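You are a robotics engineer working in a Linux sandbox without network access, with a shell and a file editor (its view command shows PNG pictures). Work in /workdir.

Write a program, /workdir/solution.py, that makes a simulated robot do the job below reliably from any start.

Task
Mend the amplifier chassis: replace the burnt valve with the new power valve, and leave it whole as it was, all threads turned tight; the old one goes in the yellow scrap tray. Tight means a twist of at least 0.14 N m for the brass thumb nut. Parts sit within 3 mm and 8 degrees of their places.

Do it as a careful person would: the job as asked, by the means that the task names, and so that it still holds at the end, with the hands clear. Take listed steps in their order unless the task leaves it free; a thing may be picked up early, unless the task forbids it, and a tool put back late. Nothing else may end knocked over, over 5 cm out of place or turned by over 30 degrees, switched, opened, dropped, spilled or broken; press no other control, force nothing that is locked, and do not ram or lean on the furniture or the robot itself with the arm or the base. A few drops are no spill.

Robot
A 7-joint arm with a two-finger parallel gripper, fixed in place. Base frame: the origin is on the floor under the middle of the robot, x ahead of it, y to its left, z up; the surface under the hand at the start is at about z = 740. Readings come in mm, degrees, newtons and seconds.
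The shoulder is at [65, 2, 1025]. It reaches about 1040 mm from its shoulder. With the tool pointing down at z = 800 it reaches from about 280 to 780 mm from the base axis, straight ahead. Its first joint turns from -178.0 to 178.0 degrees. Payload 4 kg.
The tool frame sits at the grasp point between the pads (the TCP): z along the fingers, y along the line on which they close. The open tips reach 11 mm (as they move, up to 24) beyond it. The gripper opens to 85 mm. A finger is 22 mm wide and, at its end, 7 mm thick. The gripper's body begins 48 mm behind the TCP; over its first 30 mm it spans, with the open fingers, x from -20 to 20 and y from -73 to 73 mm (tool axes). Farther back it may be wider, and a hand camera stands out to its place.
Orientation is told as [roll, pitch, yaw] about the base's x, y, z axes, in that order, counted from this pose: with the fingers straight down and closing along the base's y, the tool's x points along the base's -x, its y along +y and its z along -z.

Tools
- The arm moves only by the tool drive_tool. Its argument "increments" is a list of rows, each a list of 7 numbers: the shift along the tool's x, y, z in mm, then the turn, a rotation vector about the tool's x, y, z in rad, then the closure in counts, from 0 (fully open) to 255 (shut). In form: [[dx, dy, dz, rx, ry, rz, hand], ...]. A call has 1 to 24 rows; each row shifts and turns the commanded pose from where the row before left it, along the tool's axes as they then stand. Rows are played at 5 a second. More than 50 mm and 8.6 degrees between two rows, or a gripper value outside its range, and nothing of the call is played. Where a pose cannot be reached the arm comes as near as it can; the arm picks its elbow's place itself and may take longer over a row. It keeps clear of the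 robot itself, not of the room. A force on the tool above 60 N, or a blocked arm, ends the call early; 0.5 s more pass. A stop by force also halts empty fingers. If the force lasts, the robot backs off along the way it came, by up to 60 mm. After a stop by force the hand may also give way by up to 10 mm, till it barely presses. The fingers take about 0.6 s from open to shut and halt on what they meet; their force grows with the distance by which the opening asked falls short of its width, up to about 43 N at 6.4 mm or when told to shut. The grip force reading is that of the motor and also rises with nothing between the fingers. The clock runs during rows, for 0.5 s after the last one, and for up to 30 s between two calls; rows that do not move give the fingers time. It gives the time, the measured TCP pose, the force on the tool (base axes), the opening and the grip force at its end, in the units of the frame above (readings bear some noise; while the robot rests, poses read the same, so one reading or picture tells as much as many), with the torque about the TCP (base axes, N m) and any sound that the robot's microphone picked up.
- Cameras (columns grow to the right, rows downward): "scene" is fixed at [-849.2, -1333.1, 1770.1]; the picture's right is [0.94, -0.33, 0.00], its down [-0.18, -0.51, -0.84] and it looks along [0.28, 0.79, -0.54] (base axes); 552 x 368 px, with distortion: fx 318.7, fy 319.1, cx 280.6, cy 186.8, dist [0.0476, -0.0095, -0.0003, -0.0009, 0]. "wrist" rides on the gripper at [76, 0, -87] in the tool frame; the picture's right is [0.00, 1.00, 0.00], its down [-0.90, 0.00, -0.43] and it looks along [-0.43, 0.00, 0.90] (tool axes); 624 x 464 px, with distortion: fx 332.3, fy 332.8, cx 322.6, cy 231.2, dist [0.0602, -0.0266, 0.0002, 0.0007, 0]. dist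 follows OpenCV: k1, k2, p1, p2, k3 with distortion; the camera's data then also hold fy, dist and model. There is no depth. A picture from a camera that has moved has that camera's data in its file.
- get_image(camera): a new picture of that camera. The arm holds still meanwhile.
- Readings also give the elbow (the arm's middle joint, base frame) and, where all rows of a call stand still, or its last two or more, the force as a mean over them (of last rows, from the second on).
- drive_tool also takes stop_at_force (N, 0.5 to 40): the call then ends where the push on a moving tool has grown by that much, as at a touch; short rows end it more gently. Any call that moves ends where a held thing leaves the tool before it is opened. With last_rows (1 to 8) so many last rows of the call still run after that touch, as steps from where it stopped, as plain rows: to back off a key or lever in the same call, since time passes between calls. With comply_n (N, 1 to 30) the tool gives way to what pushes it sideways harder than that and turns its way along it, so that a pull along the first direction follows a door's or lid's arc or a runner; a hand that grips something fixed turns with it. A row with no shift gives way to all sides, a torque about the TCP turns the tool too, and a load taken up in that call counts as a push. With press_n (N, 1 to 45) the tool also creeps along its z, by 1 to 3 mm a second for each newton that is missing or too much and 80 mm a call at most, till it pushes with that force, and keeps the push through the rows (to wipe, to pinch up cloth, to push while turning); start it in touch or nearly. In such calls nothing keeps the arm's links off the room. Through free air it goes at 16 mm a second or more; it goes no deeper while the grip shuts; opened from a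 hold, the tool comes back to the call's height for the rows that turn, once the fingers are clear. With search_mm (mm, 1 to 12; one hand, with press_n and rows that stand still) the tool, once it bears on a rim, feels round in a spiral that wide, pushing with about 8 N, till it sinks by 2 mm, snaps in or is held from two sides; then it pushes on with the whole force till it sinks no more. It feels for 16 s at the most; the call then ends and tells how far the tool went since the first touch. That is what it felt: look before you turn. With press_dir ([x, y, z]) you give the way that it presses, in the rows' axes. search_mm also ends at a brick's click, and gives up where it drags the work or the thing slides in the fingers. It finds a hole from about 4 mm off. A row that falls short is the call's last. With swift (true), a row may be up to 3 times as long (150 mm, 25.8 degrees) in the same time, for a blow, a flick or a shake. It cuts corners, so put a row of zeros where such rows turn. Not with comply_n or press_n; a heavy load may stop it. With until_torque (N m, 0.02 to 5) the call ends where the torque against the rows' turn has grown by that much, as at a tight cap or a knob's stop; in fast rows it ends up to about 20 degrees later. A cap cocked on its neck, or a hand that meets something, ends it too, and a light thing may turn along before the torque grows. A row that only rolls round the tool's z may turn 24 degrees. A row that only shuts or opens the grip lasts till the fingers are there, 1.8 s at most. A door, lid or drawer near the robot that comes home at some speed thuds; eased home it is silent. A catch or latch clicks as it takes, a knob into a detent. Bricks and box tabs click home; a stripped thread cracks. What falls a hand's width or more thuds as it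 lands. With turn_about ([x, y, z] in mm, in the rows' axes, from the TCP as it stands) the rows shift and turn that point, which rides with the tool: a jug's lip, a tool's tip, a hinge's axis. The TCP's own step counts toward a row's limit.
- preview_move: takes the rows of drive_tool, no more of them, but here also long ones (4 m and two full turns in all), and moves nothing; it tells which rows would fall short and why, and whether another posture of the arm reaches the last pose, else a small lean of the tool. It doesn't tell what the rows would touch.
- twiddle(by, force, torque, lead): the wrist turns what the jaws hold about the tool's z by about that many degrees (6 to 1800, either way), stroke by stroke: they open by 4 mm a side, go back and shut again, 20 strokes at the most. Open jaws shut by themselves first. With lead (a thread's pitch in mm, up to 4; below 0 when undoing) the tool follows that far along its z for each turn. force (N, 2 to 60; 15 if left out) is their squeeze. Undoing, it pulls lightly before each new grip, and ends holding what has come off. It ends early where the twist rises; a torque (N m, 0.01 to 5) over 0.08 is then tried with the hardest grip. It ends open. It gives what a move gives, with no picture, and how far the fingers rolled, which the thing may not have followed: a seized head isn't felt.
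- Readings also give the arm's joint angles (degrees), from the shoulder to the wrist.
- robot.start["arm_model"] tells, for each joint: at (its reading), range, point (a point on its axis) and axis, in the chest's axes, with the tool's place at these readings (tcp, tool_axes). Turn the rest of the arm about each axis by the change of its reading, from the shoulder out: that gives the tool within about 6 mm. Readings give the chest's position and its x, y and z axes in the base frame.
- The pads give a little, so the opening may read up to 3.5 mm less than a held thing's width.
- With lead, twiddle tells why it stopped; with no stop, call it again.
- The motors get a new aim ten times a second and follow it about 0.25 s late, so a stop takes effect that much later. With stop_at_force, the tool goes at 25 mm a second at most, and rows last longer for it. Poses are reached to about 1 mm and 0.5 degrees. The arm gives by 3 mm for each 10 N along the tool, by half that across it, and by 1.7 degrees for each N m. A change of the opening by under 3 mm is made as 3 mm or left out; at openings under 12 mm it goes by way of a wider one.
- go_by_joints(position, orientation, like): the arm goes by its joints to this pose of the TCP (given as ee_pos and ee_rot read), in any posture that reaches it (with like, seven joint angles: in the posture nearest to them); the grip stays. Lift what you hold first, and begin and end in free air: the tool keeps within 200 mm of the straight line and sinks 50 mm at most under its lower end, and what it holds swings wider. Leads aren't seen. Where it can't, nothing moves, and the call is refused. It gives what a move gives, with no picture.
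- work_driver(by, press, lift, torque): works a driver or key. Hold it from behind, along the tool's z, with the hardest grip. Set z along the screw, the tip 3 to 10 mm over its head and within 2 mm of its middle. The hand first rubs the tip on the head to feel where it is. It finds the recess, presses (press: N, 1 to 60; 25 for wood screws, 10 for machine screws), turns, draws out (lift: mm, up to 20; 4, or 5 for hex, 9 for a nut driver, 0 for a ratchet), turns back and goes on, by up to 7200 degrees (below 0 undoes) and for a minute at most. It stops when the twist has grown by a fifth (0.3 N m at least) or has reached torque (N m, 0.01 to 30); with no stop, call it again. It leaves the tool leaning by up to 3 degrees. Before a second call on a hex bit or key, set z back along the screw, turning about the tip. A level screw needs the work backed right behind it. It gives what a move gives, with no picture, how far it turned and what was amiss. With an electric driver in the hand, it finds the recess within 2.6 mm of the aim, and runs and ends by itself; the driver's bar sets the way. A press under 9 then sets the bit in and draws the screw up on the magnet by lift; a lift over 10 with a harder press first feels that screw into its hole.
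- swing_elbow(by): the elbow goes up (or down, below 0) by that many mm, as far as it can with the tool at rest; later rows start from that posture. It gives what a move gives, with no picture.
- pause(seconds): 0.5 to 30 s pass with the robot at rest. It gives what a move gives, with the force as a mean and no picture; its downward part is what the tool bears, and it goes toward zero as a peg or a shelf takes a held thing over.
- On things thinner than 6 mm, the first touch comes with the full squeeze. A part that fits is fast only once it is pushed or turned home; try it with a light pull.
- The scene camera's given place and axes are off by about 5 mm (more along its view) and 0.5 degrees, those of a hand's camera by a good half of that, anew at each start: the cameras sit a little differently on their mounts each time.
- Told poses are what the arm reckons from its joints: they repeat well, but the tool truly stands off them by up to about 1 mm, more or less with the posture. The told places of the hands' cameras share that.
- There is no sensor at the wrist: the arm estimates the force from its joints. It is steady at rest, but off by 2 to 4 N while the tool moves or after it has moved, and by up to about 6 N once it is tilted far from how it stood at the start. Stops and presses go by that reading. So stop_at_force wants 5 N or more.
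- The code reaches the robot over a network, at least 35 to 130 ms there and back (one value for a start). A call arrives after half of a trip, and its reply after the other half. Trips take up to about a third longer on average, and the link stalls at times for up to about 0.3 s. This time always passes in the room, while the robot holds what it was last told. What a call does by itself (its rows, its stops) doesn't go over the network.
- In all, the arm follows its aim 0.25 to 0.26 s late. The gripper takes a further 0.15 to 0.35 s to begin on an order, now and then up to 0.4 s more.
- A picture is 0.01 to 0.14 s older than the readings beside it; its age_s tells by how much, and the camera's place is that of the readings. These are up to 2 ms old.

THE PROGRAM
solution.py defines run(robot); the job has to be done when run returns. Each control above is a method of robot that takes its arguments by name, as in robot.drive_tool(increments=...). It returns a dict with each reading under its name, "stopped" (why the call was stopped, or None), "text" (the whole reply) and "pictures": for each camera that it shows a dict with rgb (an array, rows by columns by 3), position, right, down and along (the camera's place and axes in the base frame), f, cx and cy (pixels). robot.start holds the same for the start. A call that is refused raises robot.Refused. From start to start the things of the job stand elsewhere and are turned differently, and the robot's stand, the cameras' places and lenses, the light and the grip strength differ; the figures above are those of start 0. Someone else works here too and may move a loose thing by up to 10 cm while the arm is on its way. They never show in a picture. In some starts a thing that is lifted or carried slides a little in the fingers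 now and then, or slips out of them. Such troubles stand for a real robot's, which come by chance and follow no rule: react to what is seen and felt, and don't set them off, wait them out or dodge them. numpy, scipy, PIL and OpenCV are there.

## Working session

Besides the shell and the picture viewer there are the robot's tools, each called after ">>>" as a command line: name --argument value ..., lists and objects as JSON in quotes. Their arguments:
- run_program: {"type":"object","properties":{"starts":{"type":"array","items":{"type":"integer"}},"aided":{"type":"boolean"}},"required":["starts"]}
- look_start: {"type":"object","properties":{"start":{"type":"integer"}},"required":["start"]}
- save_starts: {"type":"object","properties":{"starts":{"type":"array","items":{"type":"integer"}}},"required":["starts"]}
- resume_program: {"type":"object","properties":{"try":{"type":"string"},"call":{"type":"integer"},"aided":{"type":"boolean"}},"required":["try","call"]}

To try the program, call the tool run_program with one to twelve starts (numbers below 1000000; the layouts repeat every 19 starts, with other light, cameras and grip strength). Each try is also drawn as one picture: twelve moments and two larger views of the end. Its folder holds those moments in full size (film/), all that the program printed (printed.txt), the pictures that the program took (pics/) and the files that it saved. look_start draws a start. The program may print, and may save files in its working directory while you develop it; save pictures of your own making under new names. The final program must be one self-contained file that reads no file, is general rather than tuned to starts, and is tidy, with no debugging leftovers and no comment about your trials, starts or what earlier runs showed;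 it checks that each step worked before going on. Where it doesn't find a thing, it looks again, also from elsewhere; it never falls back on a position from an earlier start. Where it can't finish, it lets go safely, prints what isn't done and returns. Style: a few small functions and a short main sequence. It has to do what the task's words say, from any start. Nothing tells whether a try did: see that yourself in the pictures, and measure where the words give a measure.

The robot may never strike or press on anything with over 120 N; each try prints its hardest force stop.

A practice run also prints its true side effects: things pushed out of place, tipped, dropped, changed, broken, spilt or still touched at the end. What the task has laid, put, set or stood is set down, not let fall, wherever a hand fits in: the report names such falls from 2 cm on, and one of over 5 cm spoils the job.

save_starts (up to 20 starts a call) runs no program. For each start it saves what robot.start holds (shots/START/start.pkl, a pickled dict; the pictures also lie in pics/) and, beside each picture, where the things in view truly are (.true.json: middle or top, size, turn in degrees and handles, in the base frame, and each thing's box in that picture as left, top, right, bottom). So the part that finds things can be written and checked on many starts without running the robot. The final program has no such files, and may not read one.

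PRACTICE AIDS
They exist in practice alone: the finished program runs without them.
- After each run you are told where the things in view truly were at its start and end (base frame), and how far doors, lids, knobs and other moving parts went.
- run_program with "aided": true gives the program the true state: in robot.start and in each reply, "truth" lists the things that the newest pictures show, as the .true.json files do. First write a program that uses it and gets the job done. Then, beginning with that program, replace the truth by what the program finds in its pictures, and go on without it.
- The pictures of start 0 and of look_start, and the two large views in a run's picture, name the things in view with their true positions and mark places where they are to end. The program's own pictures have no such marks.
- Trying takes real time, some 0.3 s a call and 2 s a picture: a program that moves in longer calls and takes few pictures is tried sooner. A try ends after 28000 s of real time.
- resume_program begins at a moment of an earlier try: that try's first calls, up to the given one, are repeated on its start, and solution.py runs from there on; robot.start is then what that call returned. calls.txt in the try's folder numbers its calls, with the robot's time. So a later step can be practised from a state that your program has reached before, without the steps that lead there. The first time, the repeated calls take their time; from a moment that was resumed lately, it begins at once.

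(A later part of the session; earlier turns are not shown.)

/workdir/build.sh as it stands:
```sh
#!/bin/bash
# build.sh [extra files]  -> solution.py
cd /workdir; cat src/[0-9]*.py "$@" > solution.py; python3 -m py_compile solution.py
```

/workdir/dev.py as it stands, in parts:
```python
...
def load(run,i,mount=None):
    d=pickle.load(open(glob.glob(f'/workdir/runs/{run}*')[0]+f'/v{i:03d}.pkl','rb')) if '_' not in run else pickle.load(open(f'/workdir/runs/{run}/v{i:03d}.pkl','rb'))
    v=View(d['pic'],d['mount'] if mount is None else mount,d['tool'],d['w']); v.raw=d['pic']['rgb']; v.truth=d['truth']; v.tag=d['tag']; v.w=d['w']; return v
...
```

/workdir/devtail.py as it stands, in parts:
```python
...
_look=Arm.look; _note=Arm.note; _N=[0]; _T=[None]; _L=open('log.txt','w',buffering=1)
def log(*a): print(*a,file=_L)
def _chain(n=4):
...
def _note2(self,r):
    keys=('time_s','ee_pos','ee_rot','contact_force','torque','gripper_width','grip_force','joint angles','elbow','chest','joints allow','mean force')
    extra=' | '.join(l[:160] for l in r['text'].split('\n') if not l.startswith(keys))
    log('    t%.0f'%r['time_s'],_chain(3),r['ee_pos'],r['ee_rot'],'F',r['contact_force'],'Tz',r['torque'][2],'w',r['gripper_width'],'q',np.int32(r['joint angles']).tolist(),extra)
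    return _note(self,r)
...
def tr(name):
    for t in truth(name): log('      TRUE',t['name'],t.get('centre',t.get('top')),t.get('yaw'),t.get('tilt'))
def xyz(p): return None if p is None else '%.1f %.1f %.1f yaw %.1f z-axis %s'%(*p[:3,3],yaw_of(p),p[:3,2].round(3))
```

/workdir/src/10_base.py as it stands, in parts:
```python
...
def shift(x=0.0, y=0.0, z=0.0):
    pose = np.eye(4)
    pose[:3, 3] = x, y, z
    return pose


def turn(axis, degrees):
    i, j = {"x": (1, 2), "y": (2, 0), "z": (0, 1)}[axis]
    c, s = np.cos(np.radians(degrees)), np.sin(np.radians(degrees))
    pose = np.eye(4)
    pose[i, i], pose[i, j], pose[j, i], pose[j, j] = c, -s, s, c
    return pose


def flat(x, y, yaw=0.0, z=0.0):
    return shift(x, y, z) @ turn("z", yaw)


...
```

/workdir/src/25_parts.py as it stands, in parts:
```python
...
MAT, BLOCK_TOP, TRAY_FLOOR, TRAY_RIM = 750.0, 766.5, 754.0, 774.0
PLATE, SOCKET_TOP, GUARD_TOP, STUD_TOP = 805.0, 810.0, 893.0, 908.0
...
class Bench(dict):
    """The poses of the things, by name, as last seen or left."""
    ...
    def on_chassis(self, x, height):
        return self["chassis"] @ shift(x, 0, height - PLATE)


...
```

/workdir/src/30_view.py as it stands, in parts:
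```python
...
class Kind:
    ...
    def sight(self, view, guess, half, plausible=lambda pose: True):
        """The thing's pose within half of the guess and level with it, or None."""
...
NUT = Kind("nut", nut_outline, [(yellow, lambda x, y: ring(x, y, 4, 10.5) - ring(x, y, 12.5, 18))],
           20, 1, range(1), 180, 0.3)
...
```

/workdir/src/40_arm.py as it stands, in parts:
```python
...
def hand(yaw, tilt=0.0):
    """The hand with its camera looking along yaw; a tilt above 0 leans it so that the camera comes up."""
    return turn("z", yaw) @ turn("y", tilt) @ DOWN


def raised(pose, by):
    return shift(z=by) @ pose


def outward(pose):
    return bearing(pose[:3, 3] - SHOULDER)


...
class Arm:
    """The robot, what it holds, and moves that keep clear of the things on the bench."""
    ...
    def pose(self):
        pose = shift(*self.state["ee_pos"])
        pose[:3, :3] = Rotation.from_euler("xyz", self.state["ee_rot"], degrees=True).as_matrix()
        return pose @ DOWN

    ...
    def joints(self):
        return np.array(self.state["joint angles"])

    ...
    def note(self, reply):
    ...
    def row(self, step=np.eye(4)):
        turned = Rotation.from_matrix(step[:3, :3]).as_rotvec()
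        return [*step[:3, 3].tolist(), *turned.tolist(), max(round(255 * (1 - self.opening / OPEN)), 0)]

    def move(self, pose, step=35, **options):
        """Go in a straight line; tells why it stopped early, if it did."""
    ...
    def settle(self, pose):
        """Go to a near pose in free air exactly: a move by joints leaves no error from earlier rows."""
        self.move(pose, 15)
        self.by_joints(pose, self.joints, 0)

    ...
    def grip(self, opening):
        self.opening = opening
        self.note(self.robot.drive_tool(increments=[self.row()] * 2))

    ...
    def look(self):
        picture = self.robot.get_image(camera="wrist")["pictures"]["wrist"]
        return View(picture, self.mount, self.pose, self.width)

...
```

```bash
cd /workdir && python3 truths.py; ls -l --time-style=full-iso runs/015_start0/*.pkl | awk '{print $7,$9}' | head -30; cat runs/015_start0/calls.txt | tail -30 | head -12
```

```text
0 sh [-210. -390.] ch [-118.  -24.] -35.0 spare [205.  60.] 798.0 0.0 dist blk 612 sp 612 ch 377 tray 535
1 sh [-200. -516.] ch [ -7. -29.] -16.0 spare [200. 104.] 765.0 100.0 dist blk 704 sp 738 ch 524 tray 610
2 sh [-134. -394.] ch [-98. -15.] -24.0 spare [204.  60.] 798.0 0.0 dist blk 567 sp 566 ch 381 tray 478
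3 sh [-205. -526.] ch [-26.   8.] -3.0 spare [230. 110.] 765.0 -168.0 dist blk 715 sp 771 ch 564 tray 621
4 sh [ 367. -454.] ch [-44.  52.] 2.0 spare [204.  60.] 798.0 0.0 dist blk 539 sp 539 ch 652 tray 406
5 sh [-158. -521.] ch [-19.  -4.] 41.0 spare [230. 111.] 765.0 63.0 dist blk 685 sp 742 ch 536 tray 586
6 sh [ 268. -524.] ch [-31. -80.] 1.0 spare [213.  75.] 765.0 77.0 dist blk 588 sp 602 ch 535 tray 452
7 sh [-277. -538.] ch [-77.   1.] 23.0 spare [205.  59.] 798.0 0.0 dist blk 768 sp 768 ch 575 tray 681
8 sh [-129. -594.] ch [-74.  -9.] 31.0 spare [227. 110.] 765.0 71.0 dist blk 734 sp 788 ch 587 tray 626
9 sh [ -55. -550.] ch [-68. -46.] 14.0 spare [238. 118.] 765.0 37.0 dist blk 664 sp 730 ch 504 tray 550
10 sh [-275. -472.] ch [-62.  -2.] 53.0 spare [203.  60.] 798.0 0.0 dist blk 717 sp 715 ch 516 tray 636
11 sh [-108. -554.] ch [-73.  27.] 18.0 spare [205. 132.] 765.0 -106.0 dist blk 689 sp 754 ch 582 tray 582
12 sh [  93. -487.] ch [-70.  17.] -8.0 spare [230. 110.] 765.0 43.0 dist blk 559 sp 613 ch 530 tray 432
13 sh [-268. -583.] ch [-140.  -20.] -10.0 spare [238. 101.] 765.0 -146.0 dist blk 798 sp 851 ch 577 tray 706
14 sh [-210. -440.] ch [-12.  10.] -11.0 spare [244. 136.] 765.0 -57.0 dist blk 650 sp 733 ch 492 tray 566
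15 sh [ 124. -574.] ch [-123.   -6.] 45.0 spare [235. 125.] 765.0 88.0 dist blk 639 sp 708 ch 620 tray 509
16 sh [ -52. -658.] ch [-104.  -21.] 38.0 spare [237. 124.] 765.0 -137.0 dist blk 762 sp 833 ch 639 tray 644
17 sh [ -18. -502.] ch [-94.  39.] -3.0 spare [206. 110.] 765.0 89.0 dist blk 605 sp 652 ch 547 tray 490
18 sh [-122. -555.] ch [-46.  26.] 14.0 spare [229. 126.] 765.0 -178.0 dist blk 697 sp 767 ch 586 tray 591
14:24:50.306626876 runs/015_start0/v000.pkl
14:24:58.393630941 runs/015_start0/v001.pkl
14:25:07.333210257 runs/015_start0/v002.pkl
14:25:19.386954147 runs/015_start0/v003.pkl
14:25:31.047970333 runs/015_start0/v004.pkl
14:25:42.605782521 runs/015_start0/v005.pkl
14:25:52.396950434 runs/015_start0/v006.pkl
14:26:00.875356362 runs/015_start0/v007.pkl
14:26:11.414571386 runs/015_start0/v008.pkl
14:26:20.619264767 runs/015_start0/v009.pkl
14:26:24.137709864 runs/015_start0/v010.pkl
14:28:16.273103890 runs/015_start0/v011.pkl
14:29:53.512061377 runs/015_start0/v012.pkl
14:31:48.832177484 runs/015_start0/v013.pkl
14:32:27.988304703 runs/015_start0/v014.pkl
14:32:33.396043199 runs/015_start0/v015.pkl
14:32:41.392634151 runs/015_start0/v016.pkl
14:32:50.103108235 runs/015_start0/v017.pkl
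14:32:51.417061939 runs/015_start0/v018.pkl
14:34:53.606530487 runs/015_start0/v019.pkl
14:36:49.454617909 runs/015_start0/v020.pkl
14:38:28.991351541 runs/015_start0/v021.pkl
14:38:31.191481747 runs/015_start0/v022.pkl
324 1075.9 s twiddle
325 1076.0 s get_image
326 1097.3 s twiddle
327 1097.4 s get_image
328 1098.9 s drive_tool
329 1099.8 s drive_tool
330 1102.1 s drive_tool
331 1103.4 s drive_tool
332 1103.5 s get_image
333 1104.7 s drive_tool
334 1105.5 s go_by_joints
335 1106.8 s drive_tool
```

View /workdir/pics/a.png

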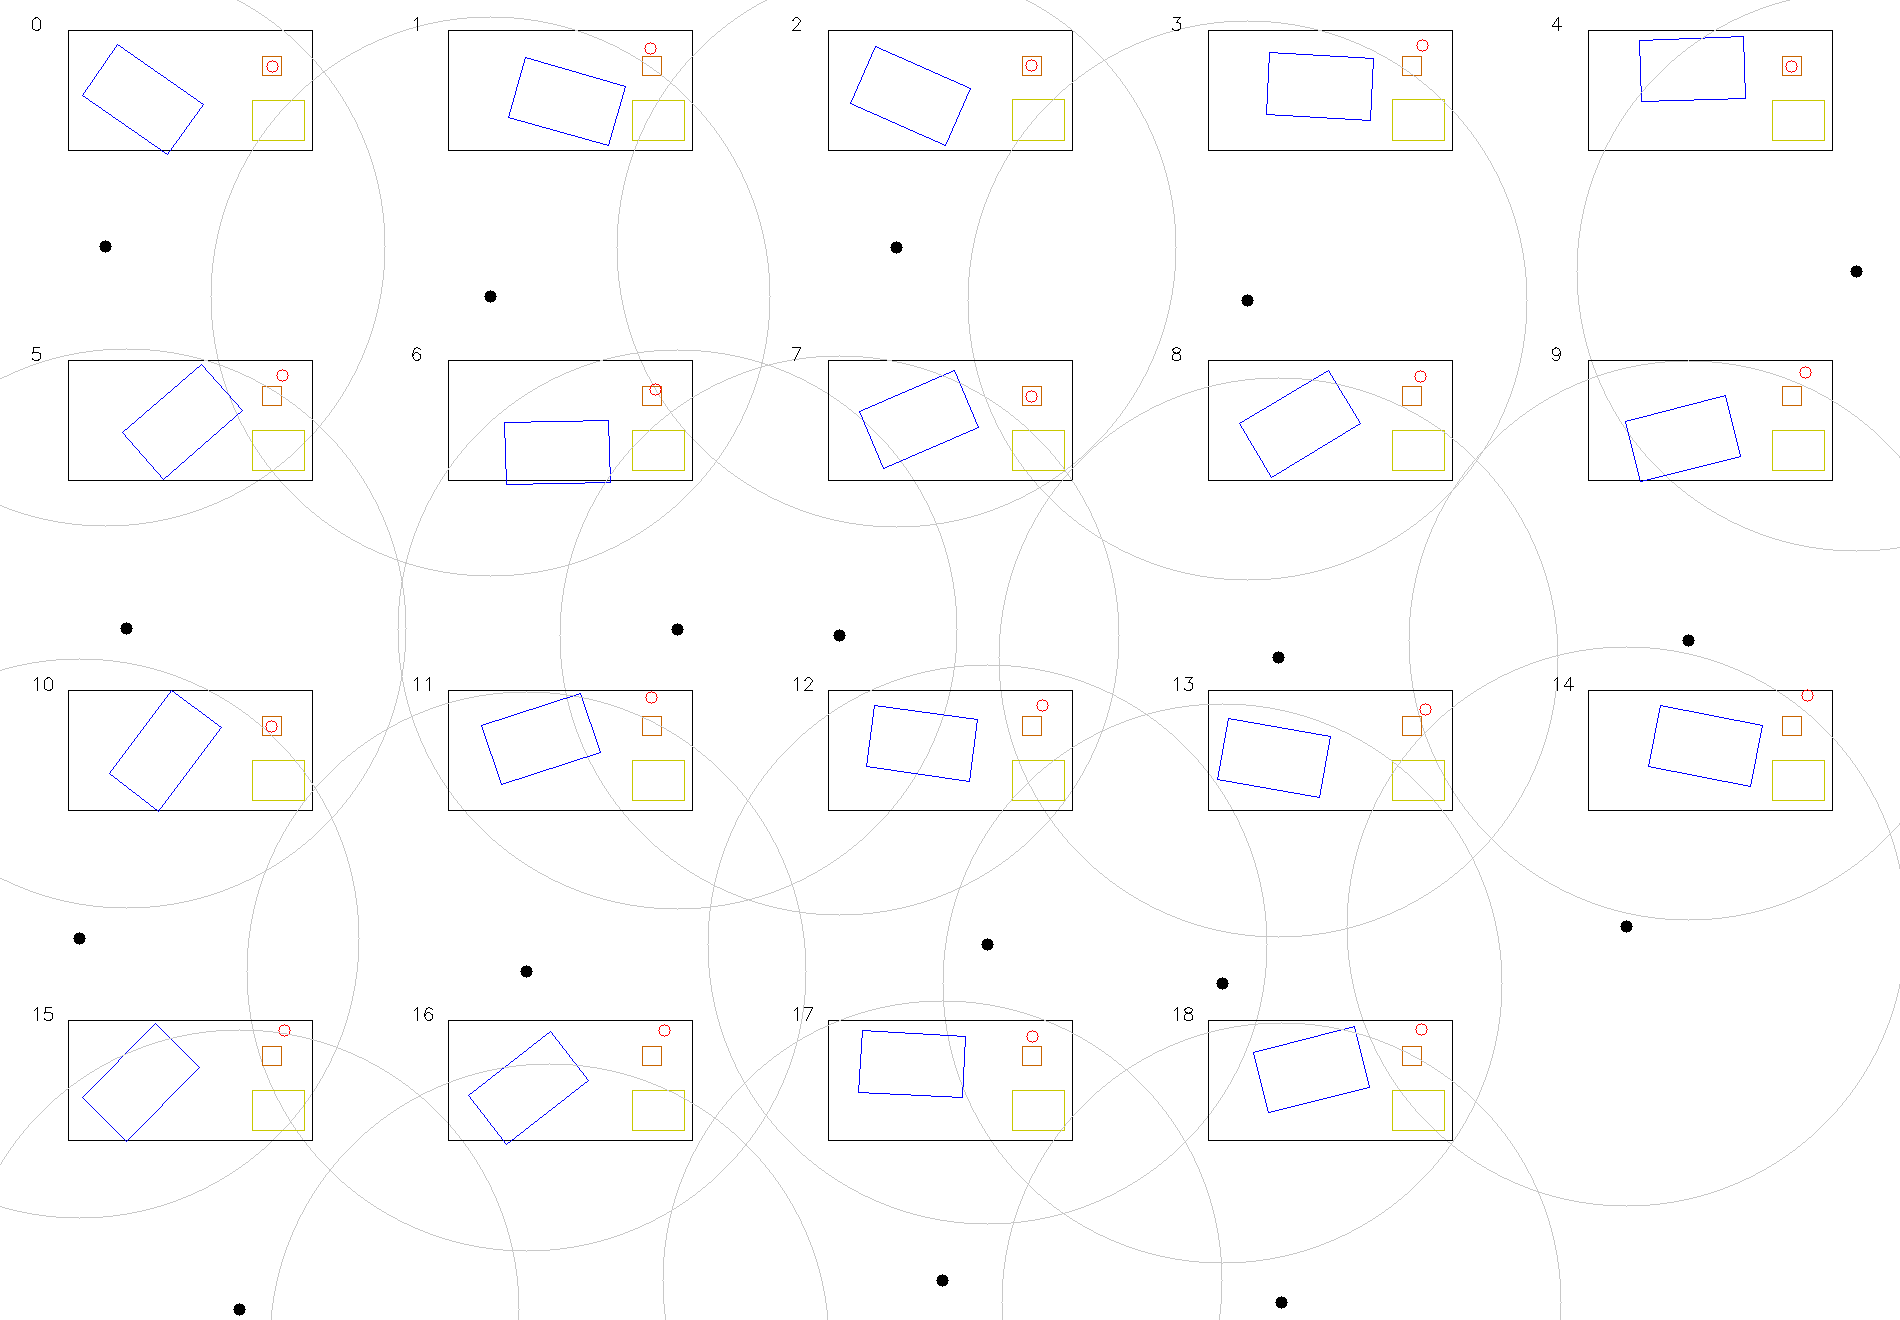

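```bash
cd /workdir && tail -1 runs/015_start0/calls.txt && python3 - <<'EOF'
import pickle
s=pickle.load(open('shots/0/start.pkl','rb'))
for j in s['arm_model']['joints']: print(j['range'])
EOF
sed -i "s/log('    t%.0f'%r\['time_s'\],/log('    t%.0f'%r['time_s'],'W%.0f'%(_time.time()-_W0),/; s/^def log(\*a)/_W0=_time.time()\ndef log(*a)/" devtail.py
cat > x6.py <<'EOF'
def run(robot):
    bench=Bench(); arm=Arm(robot,bench)
    arm.mount=np.array([2.35,-4.21,-2.18,-0.16,0.14,0.22])
    bench['board']=flat(450,-210,-90,MAT)
    bench['chassis']=flat(407.5,-79.5,-124.75,PLATE); bench['guard']=bench.on_chassis(0,GUARD_TOP)
    n=bench.on_chassis(70,906)
    n=NUT.sight(arm.look(),n,15); log(xyz(n)); tr('nut')
    def G(j7,z=0): return shift(*n[:3,3])@shift(z=13+z)@hand(outward(n)+180+j7)
    def roll(deg,**o):
        k=int(np.ceil(abs(deg)/23.9)); step=turn('z',deg/k)
        arm.aim=arm.aim@turn('z',deg)
        return arm.note(robot.drive_tool(increments=[arm.row()]+[arm.row(step)]*k,**o))
    def truly(): arm.look(); tr('nut')
    arm.opening=31
    arm.settle(G(-90,25)); arm.move(G(-90),8)
    log('BREAKAWAY'); arm.grip(0)
    for k in range(8): roll(-3); log(arm.state['torque'])
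    truly()
    arm.opening=31; roll(-(165+arm.joints[6]) if False else 165+arm.joints[6])
    for k in range(10):
        log('STROKE',k)
        arm.opening=0; roll(-330); z=arm.pose[2,3]; base=arm.aim
        arm.move(raised(arm.aim,3)); log('  rise',arm.pose[2,3]-z)
        if k in(0,3,6): truly()
        if arm.pose[2,3]-z>2.2: break
        arm.opening=31; arm.grip(31); arm.move(G(165,0.92*(k+1)))
        roll(330)
    truly()
    arm.move(raised(arm.pose,-5),2,stop_at_force=5)
    for k in range(10):
        log('TIGHTEN',k)
        arm.opening=0; st=roll(330,until_torque=0.12); log(arm.state['text'])
        if k in(0,3,5) or st: truly()
        if st: break
        arm.grip(31); arm.move(G(-165,max(0,6.4-0.92*(k+1)))); roll(-330)
    arm.grip(31); arm.move(G(arm.joints[6]))
    r=robot.twiddle(by=360,lead=1,force=25,torque=0.25); arm.note(r); truly()
    arm.aim=arm.pose; roll(arm.joints[6]-90); arm.move(G(90))
    log('OVER'); arm.grip(0)
    for k in range(14): roll(3); log(arm.state['torque'])
    truly()
    for k in range(5): roll(12); log(arm.state['torque'])
    truly()
EOF
./build.sh devtail.py x6.py
```

```text
353 1298.6 s get_image
Traceback (most recent call last):
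  File "<stdin>", line 3, in <module>
KeyError: 'joints'
```

>>> resume_program --try "015_start0" --call 353 --aided true

```text
start 0: the program ran to its end; ended at 1507 s after 97 calls; force stops 0; side effects: va nut0 is still touched; picture: runs/016_start0/film.png
truly, at the start (base frame, mm): amplifier chassis middle [426.0, -92.0, 829.0], turned -125.0 degrees; red valve guard middle [408.0, -80.0, 885.0], turned -125.0 degrees; power valve middle [424.0, -57.0, 841.0], turned -125.0 degrees; power valve middle [510.0, -415.0, 798.0], turned -90.0 degrees; brass thumb nut middle [447.0, -22.0, 900.0], turned -125.0 degrees; brass thumb nut middle [368.0, -137.0, 900.0], turned -125.0 degrees; burnt valve middle [392.0, -103.0, 841.0], turned -125.0 degrees; yellow scrap tray inside top [375.0, -432.0, 754.0], turned -90.0 degrees; amplifier board middle [450.0, -210.0, 753.0], turned -90.0 degrees
truly, at the end (base frame, mm): amplifier chassis middle [426.0, -91.0, 829.0], turned -125.0 degrees; red valve guard middle [407.0, -78.0, 885.0], turned -125.0 degrees; power valve middle [423.0, -55.0, 841.0], turned -125.0 degrees; power valve middle [390.0, -100.0, 842.0], turned -125.0 degrees; brass thumb nut middle [367.0, -136.0, 904.0], turned -76.0 degrees; burnt valve middle [381.0, -427.0, 769.0], turned 137.0 degrees; yellow scrap tray inside top [376.0, -432.0, 754.0], turned -90.0 degrees; amplifier board middle [451.0, -210.0, 753.0], turned -90.0 degrees; yellow scrap tray middle [376.0, -432.0, 762.0], turned -90.0 degrees; amplifier leaflet middle [714.0, -222.0, 873.0], turned -90.0 degrees; ukulele neck middle [483.0, -212.0, 493.0], turned -90.0 degrees
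truly, parts that move: brown carton right bottom flap turns from 90 (shut) to 0 (open) degrees: 1 at the start, 1 to 1 on the way, 1 at the end; brown carton left bottom flap turns from 90 (shut) to 0 (open) degrees: -1.1 at the start, -1.1 to -1.1 on the way, -1.1 at the end
```

```bash
cd /workdir && cut -c1-330 runs/016_start0/log.txt | sed -e 's/| stops so far[^|]*//' | grep -v 'settle\|^time_s\|^ee_\|^chest\|^elbow\|^joint\|^grip\|^contact\|^torque\|446.0' | cut -c1-250| head -220; cat runs/016_start0/printed.txt | tail
```

```text
  [look 0] 
367.8 -136.8 906.0 yaw -124.8 z-axis [0. 0. 1.]
      TRUE brass thumb nut [367.0, -136.0, 900.0] 154.0 0
    t1305 W587 move [368.0, -137.0, 919.0] [0.2, 0.1, 66.1] F [0.8, -0.4, 0.2] Tz 0.03 w 31.2 q [22, 19, 59, 118, -21, 53, -65] 
BREAKAWAY
    t1307 W589 grip [366.9, -136.2, 918.9] [0.3, 0.1, 66.1] F [-1.5, 1.1, 1.5] Tz 0.15 w 22.0 q [22, 19, 59, 118, -21, 53, -65] 
    t1308 W591 roll [366.9, -136.1, 918.6] [0.2, 0.1, 68.6] F [-0.8, 1.5, 0.0] Tz -0.09 w 22.0 q [22, 19, 59, 118, -20, 53, -62] 
[0.01, 0.39, -0.09]
    t1309 W592 roll [366.9, -136.1, 918.5] [0.3, 0.1, 71.6] F [-1.8, 1.7, 0.6] Tz -0.1 w 21.6 q [21, 19, 58, 118, -20, 52, -60] 
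[-0.14, 0.21, -0.1]
    t1310 W594 roll [366.7, -136.1, 918.2] [0.1, 0.1, 74.8] F [-2.3, 0.4, 0.6] Tz -0.21 w 21.6 q [20, 18, 57, 118, -20, 52, -57] 
[0.01, 0.13, -0.21]
    t1311 W595 roll [366.8, -136.0, 918.1] [0.3, 0.0, 77.8] F [-2.5, 1.2, 0.9] Tz -0.24 w 21.1 q [20, 18, 56, 118, -19, 52, -55] 
[-0.1, 0.08, -0.24]
    t1312 W598 roll [366.8, -135.8, 917.9] [0.3, 0.1, 81.0] F [-2.3, 0.9, 0.6] Tz -0.19 w 20.9 q [19, 18, 55, 118, -19, 52, -52] 
[-0.08, 0.1, -0.19]
    t1313 W599 roll [366.7, -136.0, 917.8] [0.1, 0.0, 84.0] F [-2.2, 1.4, 1.1] Tz -0.01 w 20.9 q [18, 18, 54, 118, -18, 52, -50] 
[-0.06, 0.07, -0.01]
    t1314 W601 roll [366.7, -135.8, 917.7] [0.3, 0.0, 86.6] F [-2.3, 1.3, -0.3] Tz -0.2 w 20.4 q [18, 18, 53, 118, -18, 52, -47] 
[-0.1, 0.11, -0.2]
    t1315 W603 roll [366.7, -135.9, 917.7] [0.1, 0.0, 89.7] F [-3.2, 0.7, 0.6] Tz -0.25 w 20.0 q [17, 17, 52, 118, -18, 51, -45] 
[-0.11, 0.08, -0.25]
  [look 1] truly
      TRUE brass thumb nut [367.0, -136.0, 900.0] 157.0 0
    t1317 W606 roll [367.8, -136.6, 919.3] [-0.4, -0.1, -30.0] F [0.2, 0.3, -1.4] Tz 0.01 w 31.2 q [32, 56, 106, 118, -53, 86, -119] 
STROKE 0
    t1323 W616 roll [366.8, -137.5, 920.0] [0.1, -0.4, -59.7] F [-5.0, 0.3, -0.2] Tz -0.08 w 21.6 q [-77, 52, -95, 115, 54, 78, 83] 
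    t1324 W617 move [366.8, -137.6, 920.0] [0.1, -0.4, -59.7] F [-2.0, -1.1, -7.2] Tz -0.05 w 21.6 q [-77, 52, -95, 115, 53, 78, 83] 
  rise 0.0
  [look 2] truly
      TRUE brass thumb nut [367.0, -137.0, 901.0] 129.0 0
    t1326 W621 grip [366.9, -137.6, 920.0] [0.1, -0.4, -59.7] F [-0.2, 0.0, -0.8] Tz -0.07 w 31.2 q [-77, 52, -95, 115, 53, 78, 83] 
    t1327 W621 move [368.6, -136.1, 922.4] [-0.1, 0.3, -39.0] F [0.7, -0.1, 0.0] Tz 0.01 w 31.2 q [-75, 56, -98, 114, 55, 83, 101] 
    t1332 W624 roll [369.0, -135.8, 921.9] [0.1, 0.3, -9.2] F [0.7, 0.6, -0.3] Tz -0.01 w 31.2 q [32, 54, 105, 118, -52, 85, -100] 
STROKE 1
    t1337 W632 roll [368.0, -137.6, 923.1] [-0.3, -0.2, -39.0] F [-5.5, -1.6, 0.1] Tz 0.01 w 22.0 q [-76, 55, -98, 115, 55, 82, 102] 
    t1338 W633 move [368.0, -137.6, 923.1] [-0.3, -0.1, -38.9] F [-4.0, -2.5, -8.0] Tz 0.04 w 22.0 q [-76, 55, -98, 115, 55, 82, 102] 
  rise 0.0
    t1340 W636 grip [367.9, -137.2, 923.2] [-0.3, -0.3, -38.5] F [0.2, 0.2, -0.6] Tz 0.03 w 30.8 q [-76, 55, -98, 115, 55, 82, 102] 
    t1341 W636 move [368.3, -134.7, 922.9] [0.2, 0.5, -38.9] F [0.3, 1.8, -0.1] Tz 0.01 w 30.8 q [-76, 55, -98, 114, 54, 82, 102] 
    t1346 W639 roll [368.8, -134.2, 923.3] [0.3, 0.2, -9.2] F [0.3, 0.0, -0.8] Tz 0.06 w 30.8 q [34, 47, 99, 118, -47, 77, -106] 
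STROKE 2
    t1351 W648 roll [368.0, -137.6, 924.0] [-0.1, 0.1, -39.1] F [-4.2, -4.2, 0.0] Tz -0.06 w 20.4 q [-75, 57, -100, 114, 56, 85, 100] 
    t1352 W649 move [368.0, -137.6, 924.0] [-0.2, 0.1, -39.1] F [-3.3, -4.5, -7.1] Tz -0.07 w 20.4 q [-75, 57, -100, 114, 56, 85, 100] 
  rise 0.0
    t1354 W651 grip [368.0, -137.6, 924.0] [-0.2, 0.1, -39.0] F [-0.4, 0.3, -0.4] Tz -0.03 w 31.2 q [-75, 57, -100, 115, 56, 85, 100] 
    t1355 W651 move [368.0, -134.1, 923.9] [0.6, 0.3, -39.0] F [1.5, -0.1, -0.4] Tz -0.06 w 31.2 q [-76, 58, -101, 115, 56, 85, 100] 
    t1360 W653 roll [368.8, -133.8, 923.9] [0.6, 0.0, -9.3] F [1.9, 0.5, -0.8] Tz 0.02 w 31.2 q [34, 46, 98, 118, -47, 77, -107] 
STROKE 3
    t1365 W661 roll [367.9, -137.3, 924.8] [0.2, 0.0, -38.9] F [1.4, -5.8, -0.1] Tz -0.11 w 21.6 q [-75, 59, -102, 115, 57, 86, 99] 
    t1366 W662 move [367.9, -137.3, 924.8] [0.2, 0.0, -38.8] F [2.2, -5.9, -6.7] Tz -0.07 w 21.6 q [-75, 59, -102, 115, 57, 86, 99] 
  rise 0.0
  [look 3] truly
      TRUE brass thumb nut [367.0, -136.0, 904.0] 40.0 0
    t1368 W665 grip [367.8, -137.3, 924.8] [0.2, 0.0, -38.7] F [0.9, 0.1, 0.0] Tz -0.07 w 31.2 q [-75, 59, -102, 115, 57, 86, 99] 
    t1369 W666 move [367.8, -133.7, 924.8] [0.0, 0.4, -39.3] F [0.9, -0.6, -0.7] Tz -0.07 w 31.2 q [-75, 59, -101, 114, 56, 86, 98] 
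    t1374 W668 roll [368.0, -133.7, 924.5] [0.5, 0.1, -9.2] F [0.0, 0.5, 1.3] Tz 0.06 w 31.2 q [33, 52, 103, 118, -50, 83, -102] 
STROKE 4
    t1379 W676 roll [367.7, -137.1, 925.4] [-0.2, 0.1, -39.3] F [-1.7, -6.5, 1.7] Tz -0.05 w 22.0 q [-77, 49, -93, 114, 51, 76, 106] 
    t1380 W678 move [367.7, -137.1, 925.5] [-0.2, 0.1, -39.4] F [1.1, -7.1, -5.8] Tz -0.04 w 22.0 q [-77, 49, -93, 114, 51, 76, 106] 
  rise 0.10000000000002274
    t1382 W679 grip [367.7, -137.1, 925.5] [-0.2, 0.1, -39.3] F [0.7, 0.6, -0.5] Tz -0.07 w 30.8 q [-77, 49, -93, 114, 51, 76, 106] 
    t1382 W680 move [368.3, -133.6, 925.8] [0.2, 0.2, -38.8] F [0.2, -0.3, -1.4] Tz -0.03 w 30.8 q [-77, 49, -93, 114, 51, 76, 107] 
    t1388 W682 roll [368.9, -132.7, 926.2] [0.4, 0.0, -9.0] F [0.6, 0.6, -0.9] Tz 0.05 w 30.8 q [34, 49, 102, 118, -49, 80, -104] 
STROKE 5
    t1393 W691 roll [367.9, -137.4, 927.3] [0.0, 0.0, -39.1] F [-0.1, -6.4, 0.7] Tz -0.08 w 20.4 q [-76, 55, -98, 114, 54, 82, 102] 
    t1394 W693 move [367.9, -137.3, 927.3] [0.0, -0.2, -38.9] F [0.2, -7.6, -3.5] Tz -0.07 w 20.4 q [-76, 55, -98, 114, 54, 82, 102] 
  rise 0.0
    t1395 W694 grip [367.9, -137.4, 927.3] [0.0, -0.1, -38.9] F [-0.1, 0.4, -0.9] Tz -0.08 w 31.2 q [-76, 55, -98, 114, 54, 82, 102] 
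    t1396 W695 move [368.0, -132.7, 925.9] [0.3, 0.5, -38.9] F [0.0, -1.3, 0.3] Tz -0.06 w 31.2 q [-76, 55, -98, 114, 54, 82, 102] 
    t1401 W697 roll [369.0, -133.4, 926.0] [0.3, 0.1, -9.1] F [0.8, -0.9, -0.6] Tz -0.07 w 31.2 q [35, 45, 98, 118, -46, 76, -107] 
STROKE 6
    t1406 W706 roll [367.6, -136.5, 926.6] [0.0, 0.2, -39.3] F [0.7, -7.8, 1.9] Tz -0.11 w 21.6 q [-75, 57, -101, 114, 56, 85, 99] 
    t1407 W707 move [367.9, -136.5, 927.9] [0.0, 0.1, -39.1] F [1.2, -7.0, -1.7] Tz -0.11 w 21.6 q [-75, 57, -101, 114, 56, 85, 100] 
  rise 1.2999999999999545
  [look 4] truly
      TRUE brass thumb nut [367.0, -136.0, 907.0] -48.0 0
    t1409 W710 grip [367.8, -136.6, 927.9] [0.0, 0.1, -39.1] F [0.8, 0.6, -0.3] Tz -0.12 w 31.6 q [-76, 57, -101, 114, 56, 85, 100] 
    t1410 W710 move [367.5, -133.5, 927.0] [0.5, 0.2, -38.6] F [0.4, 0.0, 0.9] Tz -0.05 w 31.6 q [-76, 57, -101, 115, 56, 85, 100] 
    t1415 W713 roll [368.7, -133.8, 926.9] [0.4, -0.2, -8.7] F [1.5, -0.1, -0.8] Tz -0.05 w 31.6 q [33, 52, 104, 118, -50, 83, -101] 
STROKE 7
    t1420 W720 roll [368.0, -136.2, 926.9] [0.1, 0.1, -39.0] F [-0.2, -7.4, -0.1] Tz -0.01 w 22.0 q [-76, 55, -98, 114, 54, 82, 102] 
    t1421 W721 move [367.7, -136.5, 928.5] [0.1, 0.2, -39.0] F [1.2, -5.0, -1.4] Tz 0.03 w 22.0 q [-76, 55, -99, 114, 54, 83, 102] 
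  rise 1.6000000000000227
    t1423 W722 grip [367.6, -136.3, 928.5] [0.1, 0.1, -39.0] F [-0.4, 0.4, -0.7] Tz -0.08 w 30.8 q [-76, 55, -99, 114, 54, 82, 102] 
    t1423 W723 move [367.5, -133.7, 926.1] [0.6, 0.3, -38.5] F [1.0, 0.5, 0.8] Tz -0.07 w 30.8 q [-76, 55, -99, 115, 54, 82, 102] 
    t1428 W725 roll [368.6, -133.8, 926.0] [0.5, -0.2, -8.8] F [1.1, 1.2, -1.7] Tz 0.12 w 30.8 q [34, 45, 98, 118, -46, 76, -107] 
STROKE 8
    t1434 W733 roll [368.2, -136.8, 927.8] [0.2, -0.4, -38.8] F [-1.0, -5.5, 0.9] Tz 0.03 w 20.4 q [-76, 57, -101, 115, 56, 85, 100] 
    t1434 W734 move [368.4, -136.5, 928.8] [0.4, -0.1, -38.6] F [0.1, -4.4, -2.6] Tz -0.11 w 20.4 q [-76, 57, -101, 114, 56, 85, 100] 
  rise 1.0
    t1436 W735 grip [368.7, -136.7, 928.3] [0.5, -0.2, -38.6] F [0.3, -0.4, -0.5] Tz -0.06 w 31.2 q [-76, 57, -101, 114, 56, 85, 100] 
    t1437 W736 move [367.7, -133.7, 927.2] [-0.2, 0.4, -39.0] F [1.0, -0.5, 0.8] Tz 0.03 w 31.2 q [-75, 57, -101, 114, 55, 85, 99] 
    t1442 W738 roll [367.6, -133.8, 927.7] [0.0, 0.1, -9.0] F [1.0, 0.4, -0.4] Tz -0.03 w 31.2 q [33, 54, 106, 118, -51, 85, -100] 
STROKE 9
    t1447 W746 roll [367.2, -135.9, 928.4] [0.0, 0.2, -39.0] F [-1.3, -5.3, -0.3] Tz -0.03 w 21.6 q [-77, 50, -95, 114, 51, 78, 106] 
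    t1448 W747 move [367.3, -135.4, 930.8] [-0.1, 0.2, -38.7] F [0.2, -4.6, -2.2] Tz -0.13 w 21.6 q [-77, 50, -95, 114, 51, 78, 106] 
  rise 2.3999999999999773
  [look 5] truly
      TRUE brass thumb nut [367.0, -135.0, 909.0] -137.0 0
      TRUE brass thumb nut [447.0, -21.0, 900.0] -75.0 0
    t1450 W750 move [367.3, -135.6, 928.1] [-0.2, 0.0, -38.5] F [-0.3, -1.3, -0.5] Tz -0.03 w 21.6 q [-77, 50, -95, 114, 51, 78, 106] stopped in row 3: the force on the tool changed by as much as was asked; the commanded pose now lies on the row's li
TIGHTEN 0
    t1455 W758 roll [366.9, -135.8, 927.0] [-0.1, -0.2, 129.1] F [-0.9, -1.3, 0.0] Tz 0.01 w 21.6 q [-4, 13, 24, 117, -6, 51, -18] stopped in row 10: the torque grew by the amount asked; the commanded pose is now the measured one
stopped in row 10: the torque grew by the amount asked; the commanded pose is now the measured one
  [look 6] truly
      TRUE brass thumb nut [367.0, -136.0, 905.0] 28.0 0
      TRUE brass thumb nut [447.0, -21.0, 900.0] -75.0 0
    t1456 W760 grip [366.9, -135.7, 927.0] [-0.1, -0.2, 128.7] F [-0.2, 0.1, 0.5] Tz -0.02 w 31.2 q [-4, 13, 24, 117, -7, 51, -19] 
    t1457 W760 move [367.4, -136.9, 918.9] [-0.1, -0.2, 136.8] F [0.5, 1.5, -0.5] Tz -0.09 w 31.2 q [-5, 13, 22, 117, -7, 49, -10] 
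    t1481 W786  [366.6, -135.9, 918.4] [0.4, 0.0, -43.4] F [0.9, 0.6, 0.3] Tz -0.03 w 31.2 q [34, 36, 88, 119, -41, 66, -150] fingers rolled: 360.0 | strokes: 3
  [look 7] truly
      TRUE brass thumb nut [367.0, -136.0, 904.0] 25.0 0
    t1485 W789 roll [367.3, -136.7, 918.6] [-0.2, 0.3, -163.3] F [0.5, 0.3, 0.4] Tz -0.08 w 31.2 q [-78, 40, -83, 115, 44, 66, -8] 
    t1487 W790 move [368.1, -136.5, 919.0] [0.1, -0.3, -113.7] F [0.2, 0.3, -2.1] Tz 0.06 w 31.2 q [-77, 50, -93, 115, 52, 76, 30] 
OVER
    t1489 W791 grip [366.9, -136.0, 919.3] [-0.6, -0.4, -113.7] F [-1.3, 0.4, 0.5] Tz -0.03 w 21.6 q [-76, 50, -93, 115, 52, 77, 31] 
    t1490 W793 roll [366.9, -136.0, 919.3] [-0.5, -0.4, -116.6] F [-1.7, 1.7, 0.8] Tz 0.01 w 21.6 q [-76, 50, -92, 115, 51, 76, 28] 
[-0.1, 0.47, 0.01]
    t1491 W794 roll [366.9, -136.0, 919.3] [-0.5, -0.4, -119.8] F [-2.6, 1.0, 0.2] Tz -0.12 w 21.6 q [-76, 49, -92, 115, 51, 75, 26] 
[0.07, 0.35, -0.12]
    t1492 W795 roll [366.9, -136.0, 919.3] [-0.5, -0.4, -122.8] F [-3.7, 1.1, 1.4] Tz -0.13 w 21.6 q [-77, 48, -91, 115, 50, 75, 23] 
[-0.16, 0.26, -0.13]
    t1493 W796 roll [366.9, -136.0, 919.3] [-0.4, -0.4, -125.8] F [-2.5, 0.9, 0.6] Tz -0.04 w 21.6 q [-77, 48, -90, 115, 50, 74, 21] 
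[0.02, 0.43, -0.04]
    t1494 W798 roll [366.9, -136.0, 919.3] [-0.4, -0.4, -128.9] F [-3.5, 1.2, 0.6] Tz -0.08 w 21.6 q [-77, 47, -90, 115, 49, 73, 19] 
[-0.1, 0.27, -0.08]
    t1495 W799 roll [366.9, -136.0, 919.3] [-0.4, -0.4, -131.8] F [-3.0, 0.6, 1.8] Tz -0.05 w 21.6 q [-77, 46, -89, 115, 49, 73, 17] 
[-0.05, 0.3, -0.05]
    t1496 W800 roll [366.9, -136.0, 919.3] [-0.4, -0.3, -134.7] F [-2.5, 3.1, 0.9] Tz 0.04 w 21.6 q [-77, 46, -89, 115, 49, 73, 14] 
[-0.07, 0.31, 0.04]
    t1496 W802 roll [366.9, -136.0, 919.3] [-0.5, -0.3, -137.7] F [-2.7, 2.1, 1.4] Tz -0.04 w 21.6 q [-77, 45, -88, 115, 48, 72, 11] 
[-0.14, 0.23, -0.04]
    t1497 W803 roll [366.9, -136.0, 919.2] [-0.5, -0.3, -140.6] F [-2.7, 0.9, 0.9] Tz -0.08 w 21.6 q [-77, 45, -88, 115, 48, 71, 9] 
[0.01, 0.26, -0.08]
    t1498 W804 roll [366.9, -136.0, 919.2] [-0.4, -0.3, -143.6] F [-1.9, 1.5, 0.8] Tz -0.08 w 21.6 q [-77, 44, -87, 115, 47, 70, 7] 
[-0.11, 0.35, -0.08]
    t1499 W806 roll [366.9, -136.1, 919.2] [-0.5, -0.2, -146.6] F [-2.3, 2.9, 0.7] Tz 0.0 w 21.6 q [-77, 43, -86, 115, 47, 70, 5] 
[-0.05, 0.19, 0.0]
    t1500 W807 roll [366.9, -136.0, 919.2] [-0.3, -0.3, -149.6] F [-2.9, 1.8, 0.6] Tz -0.05 w 21.6 q [-77, 43, -85, 115, 46, 69, 2] 
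[-0.25, 0.17, -0.05]
    t1501 W809 roll [366.9, -136.0, 919.2] [-0.4, -0.3, -152.6] F [-2.7, 2.1, 0.9] Tz 0.09 w 21.6 q [-77, 42, -85, 115, 45, 68, 0] 
[-0.09, 0.29, 0.09]
    t1502 W810 roll [366.9, -136.0, 919.2] [-0.3, -0.3, -155.6] F [-2.2, 1.8, 1.3] Tz 0.02 w 21.6 q [-77, 41, -84, 115, 45, 68, -1] 
[0.27, 0.2, 0.02]
  [look 8] truly
      TRUE brass thumb nut [367.0, -136.0, 904.0] -17.0 0
    t1503 W813 roll [366.9, -136.0, 919.1] [-0.3, -0.4, -167.9] F [-2.4, 1.9, 0.8] Tz -0.06 w 21.6 q [-77, 39, -82, 115, 43, 66, -11] 
[0.3, 0.11, -0.06]
    t1504 W814 roll [366.9, -136.0, 919.1] [-0.3, -0.4, -179.8] F [-1.1, 3.8, 0.1] Tz -0.07 w 21.6 q [-76, 36, -78, 115, 40, 63, -20] 
[-0.1, 0.38, -0.07]
    t1505 W815 roll [366.9, -135.9, 919.0] [-0.2, -0.6, 168.1] F [-2.3, 2.9, 0.6] Tz -0.01 w 21.6 q [-75, 34, -75, 115, 38, 61, -29] 
[-0.01, 0.11, -0.01]
    t1506 W817 roll [366.9, -135.8, 919.0] [0.0, -0.4, 156.2] F [-2.7, 2.8, 1.7] Tz -0.07 w 21.6 q [-74, 31, -72, 115, 35, 59, -38] 
[0.19, 0.14, -0.07]
    t1507 W818 roll [367.0, -135.9, 918.9] [-0.1, -0.5, 144.3] F [-3.0, 3.2, 1.2] Tz 0.01 w 21.6 q [-74, 30, -69, 115, 33, 58, -47] 
[-0.02, 0.02, 0.01]
  [look 9] truly
      TRUE brass thumb nut [367.0, -136.0, 904.0] -76.0 0
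```

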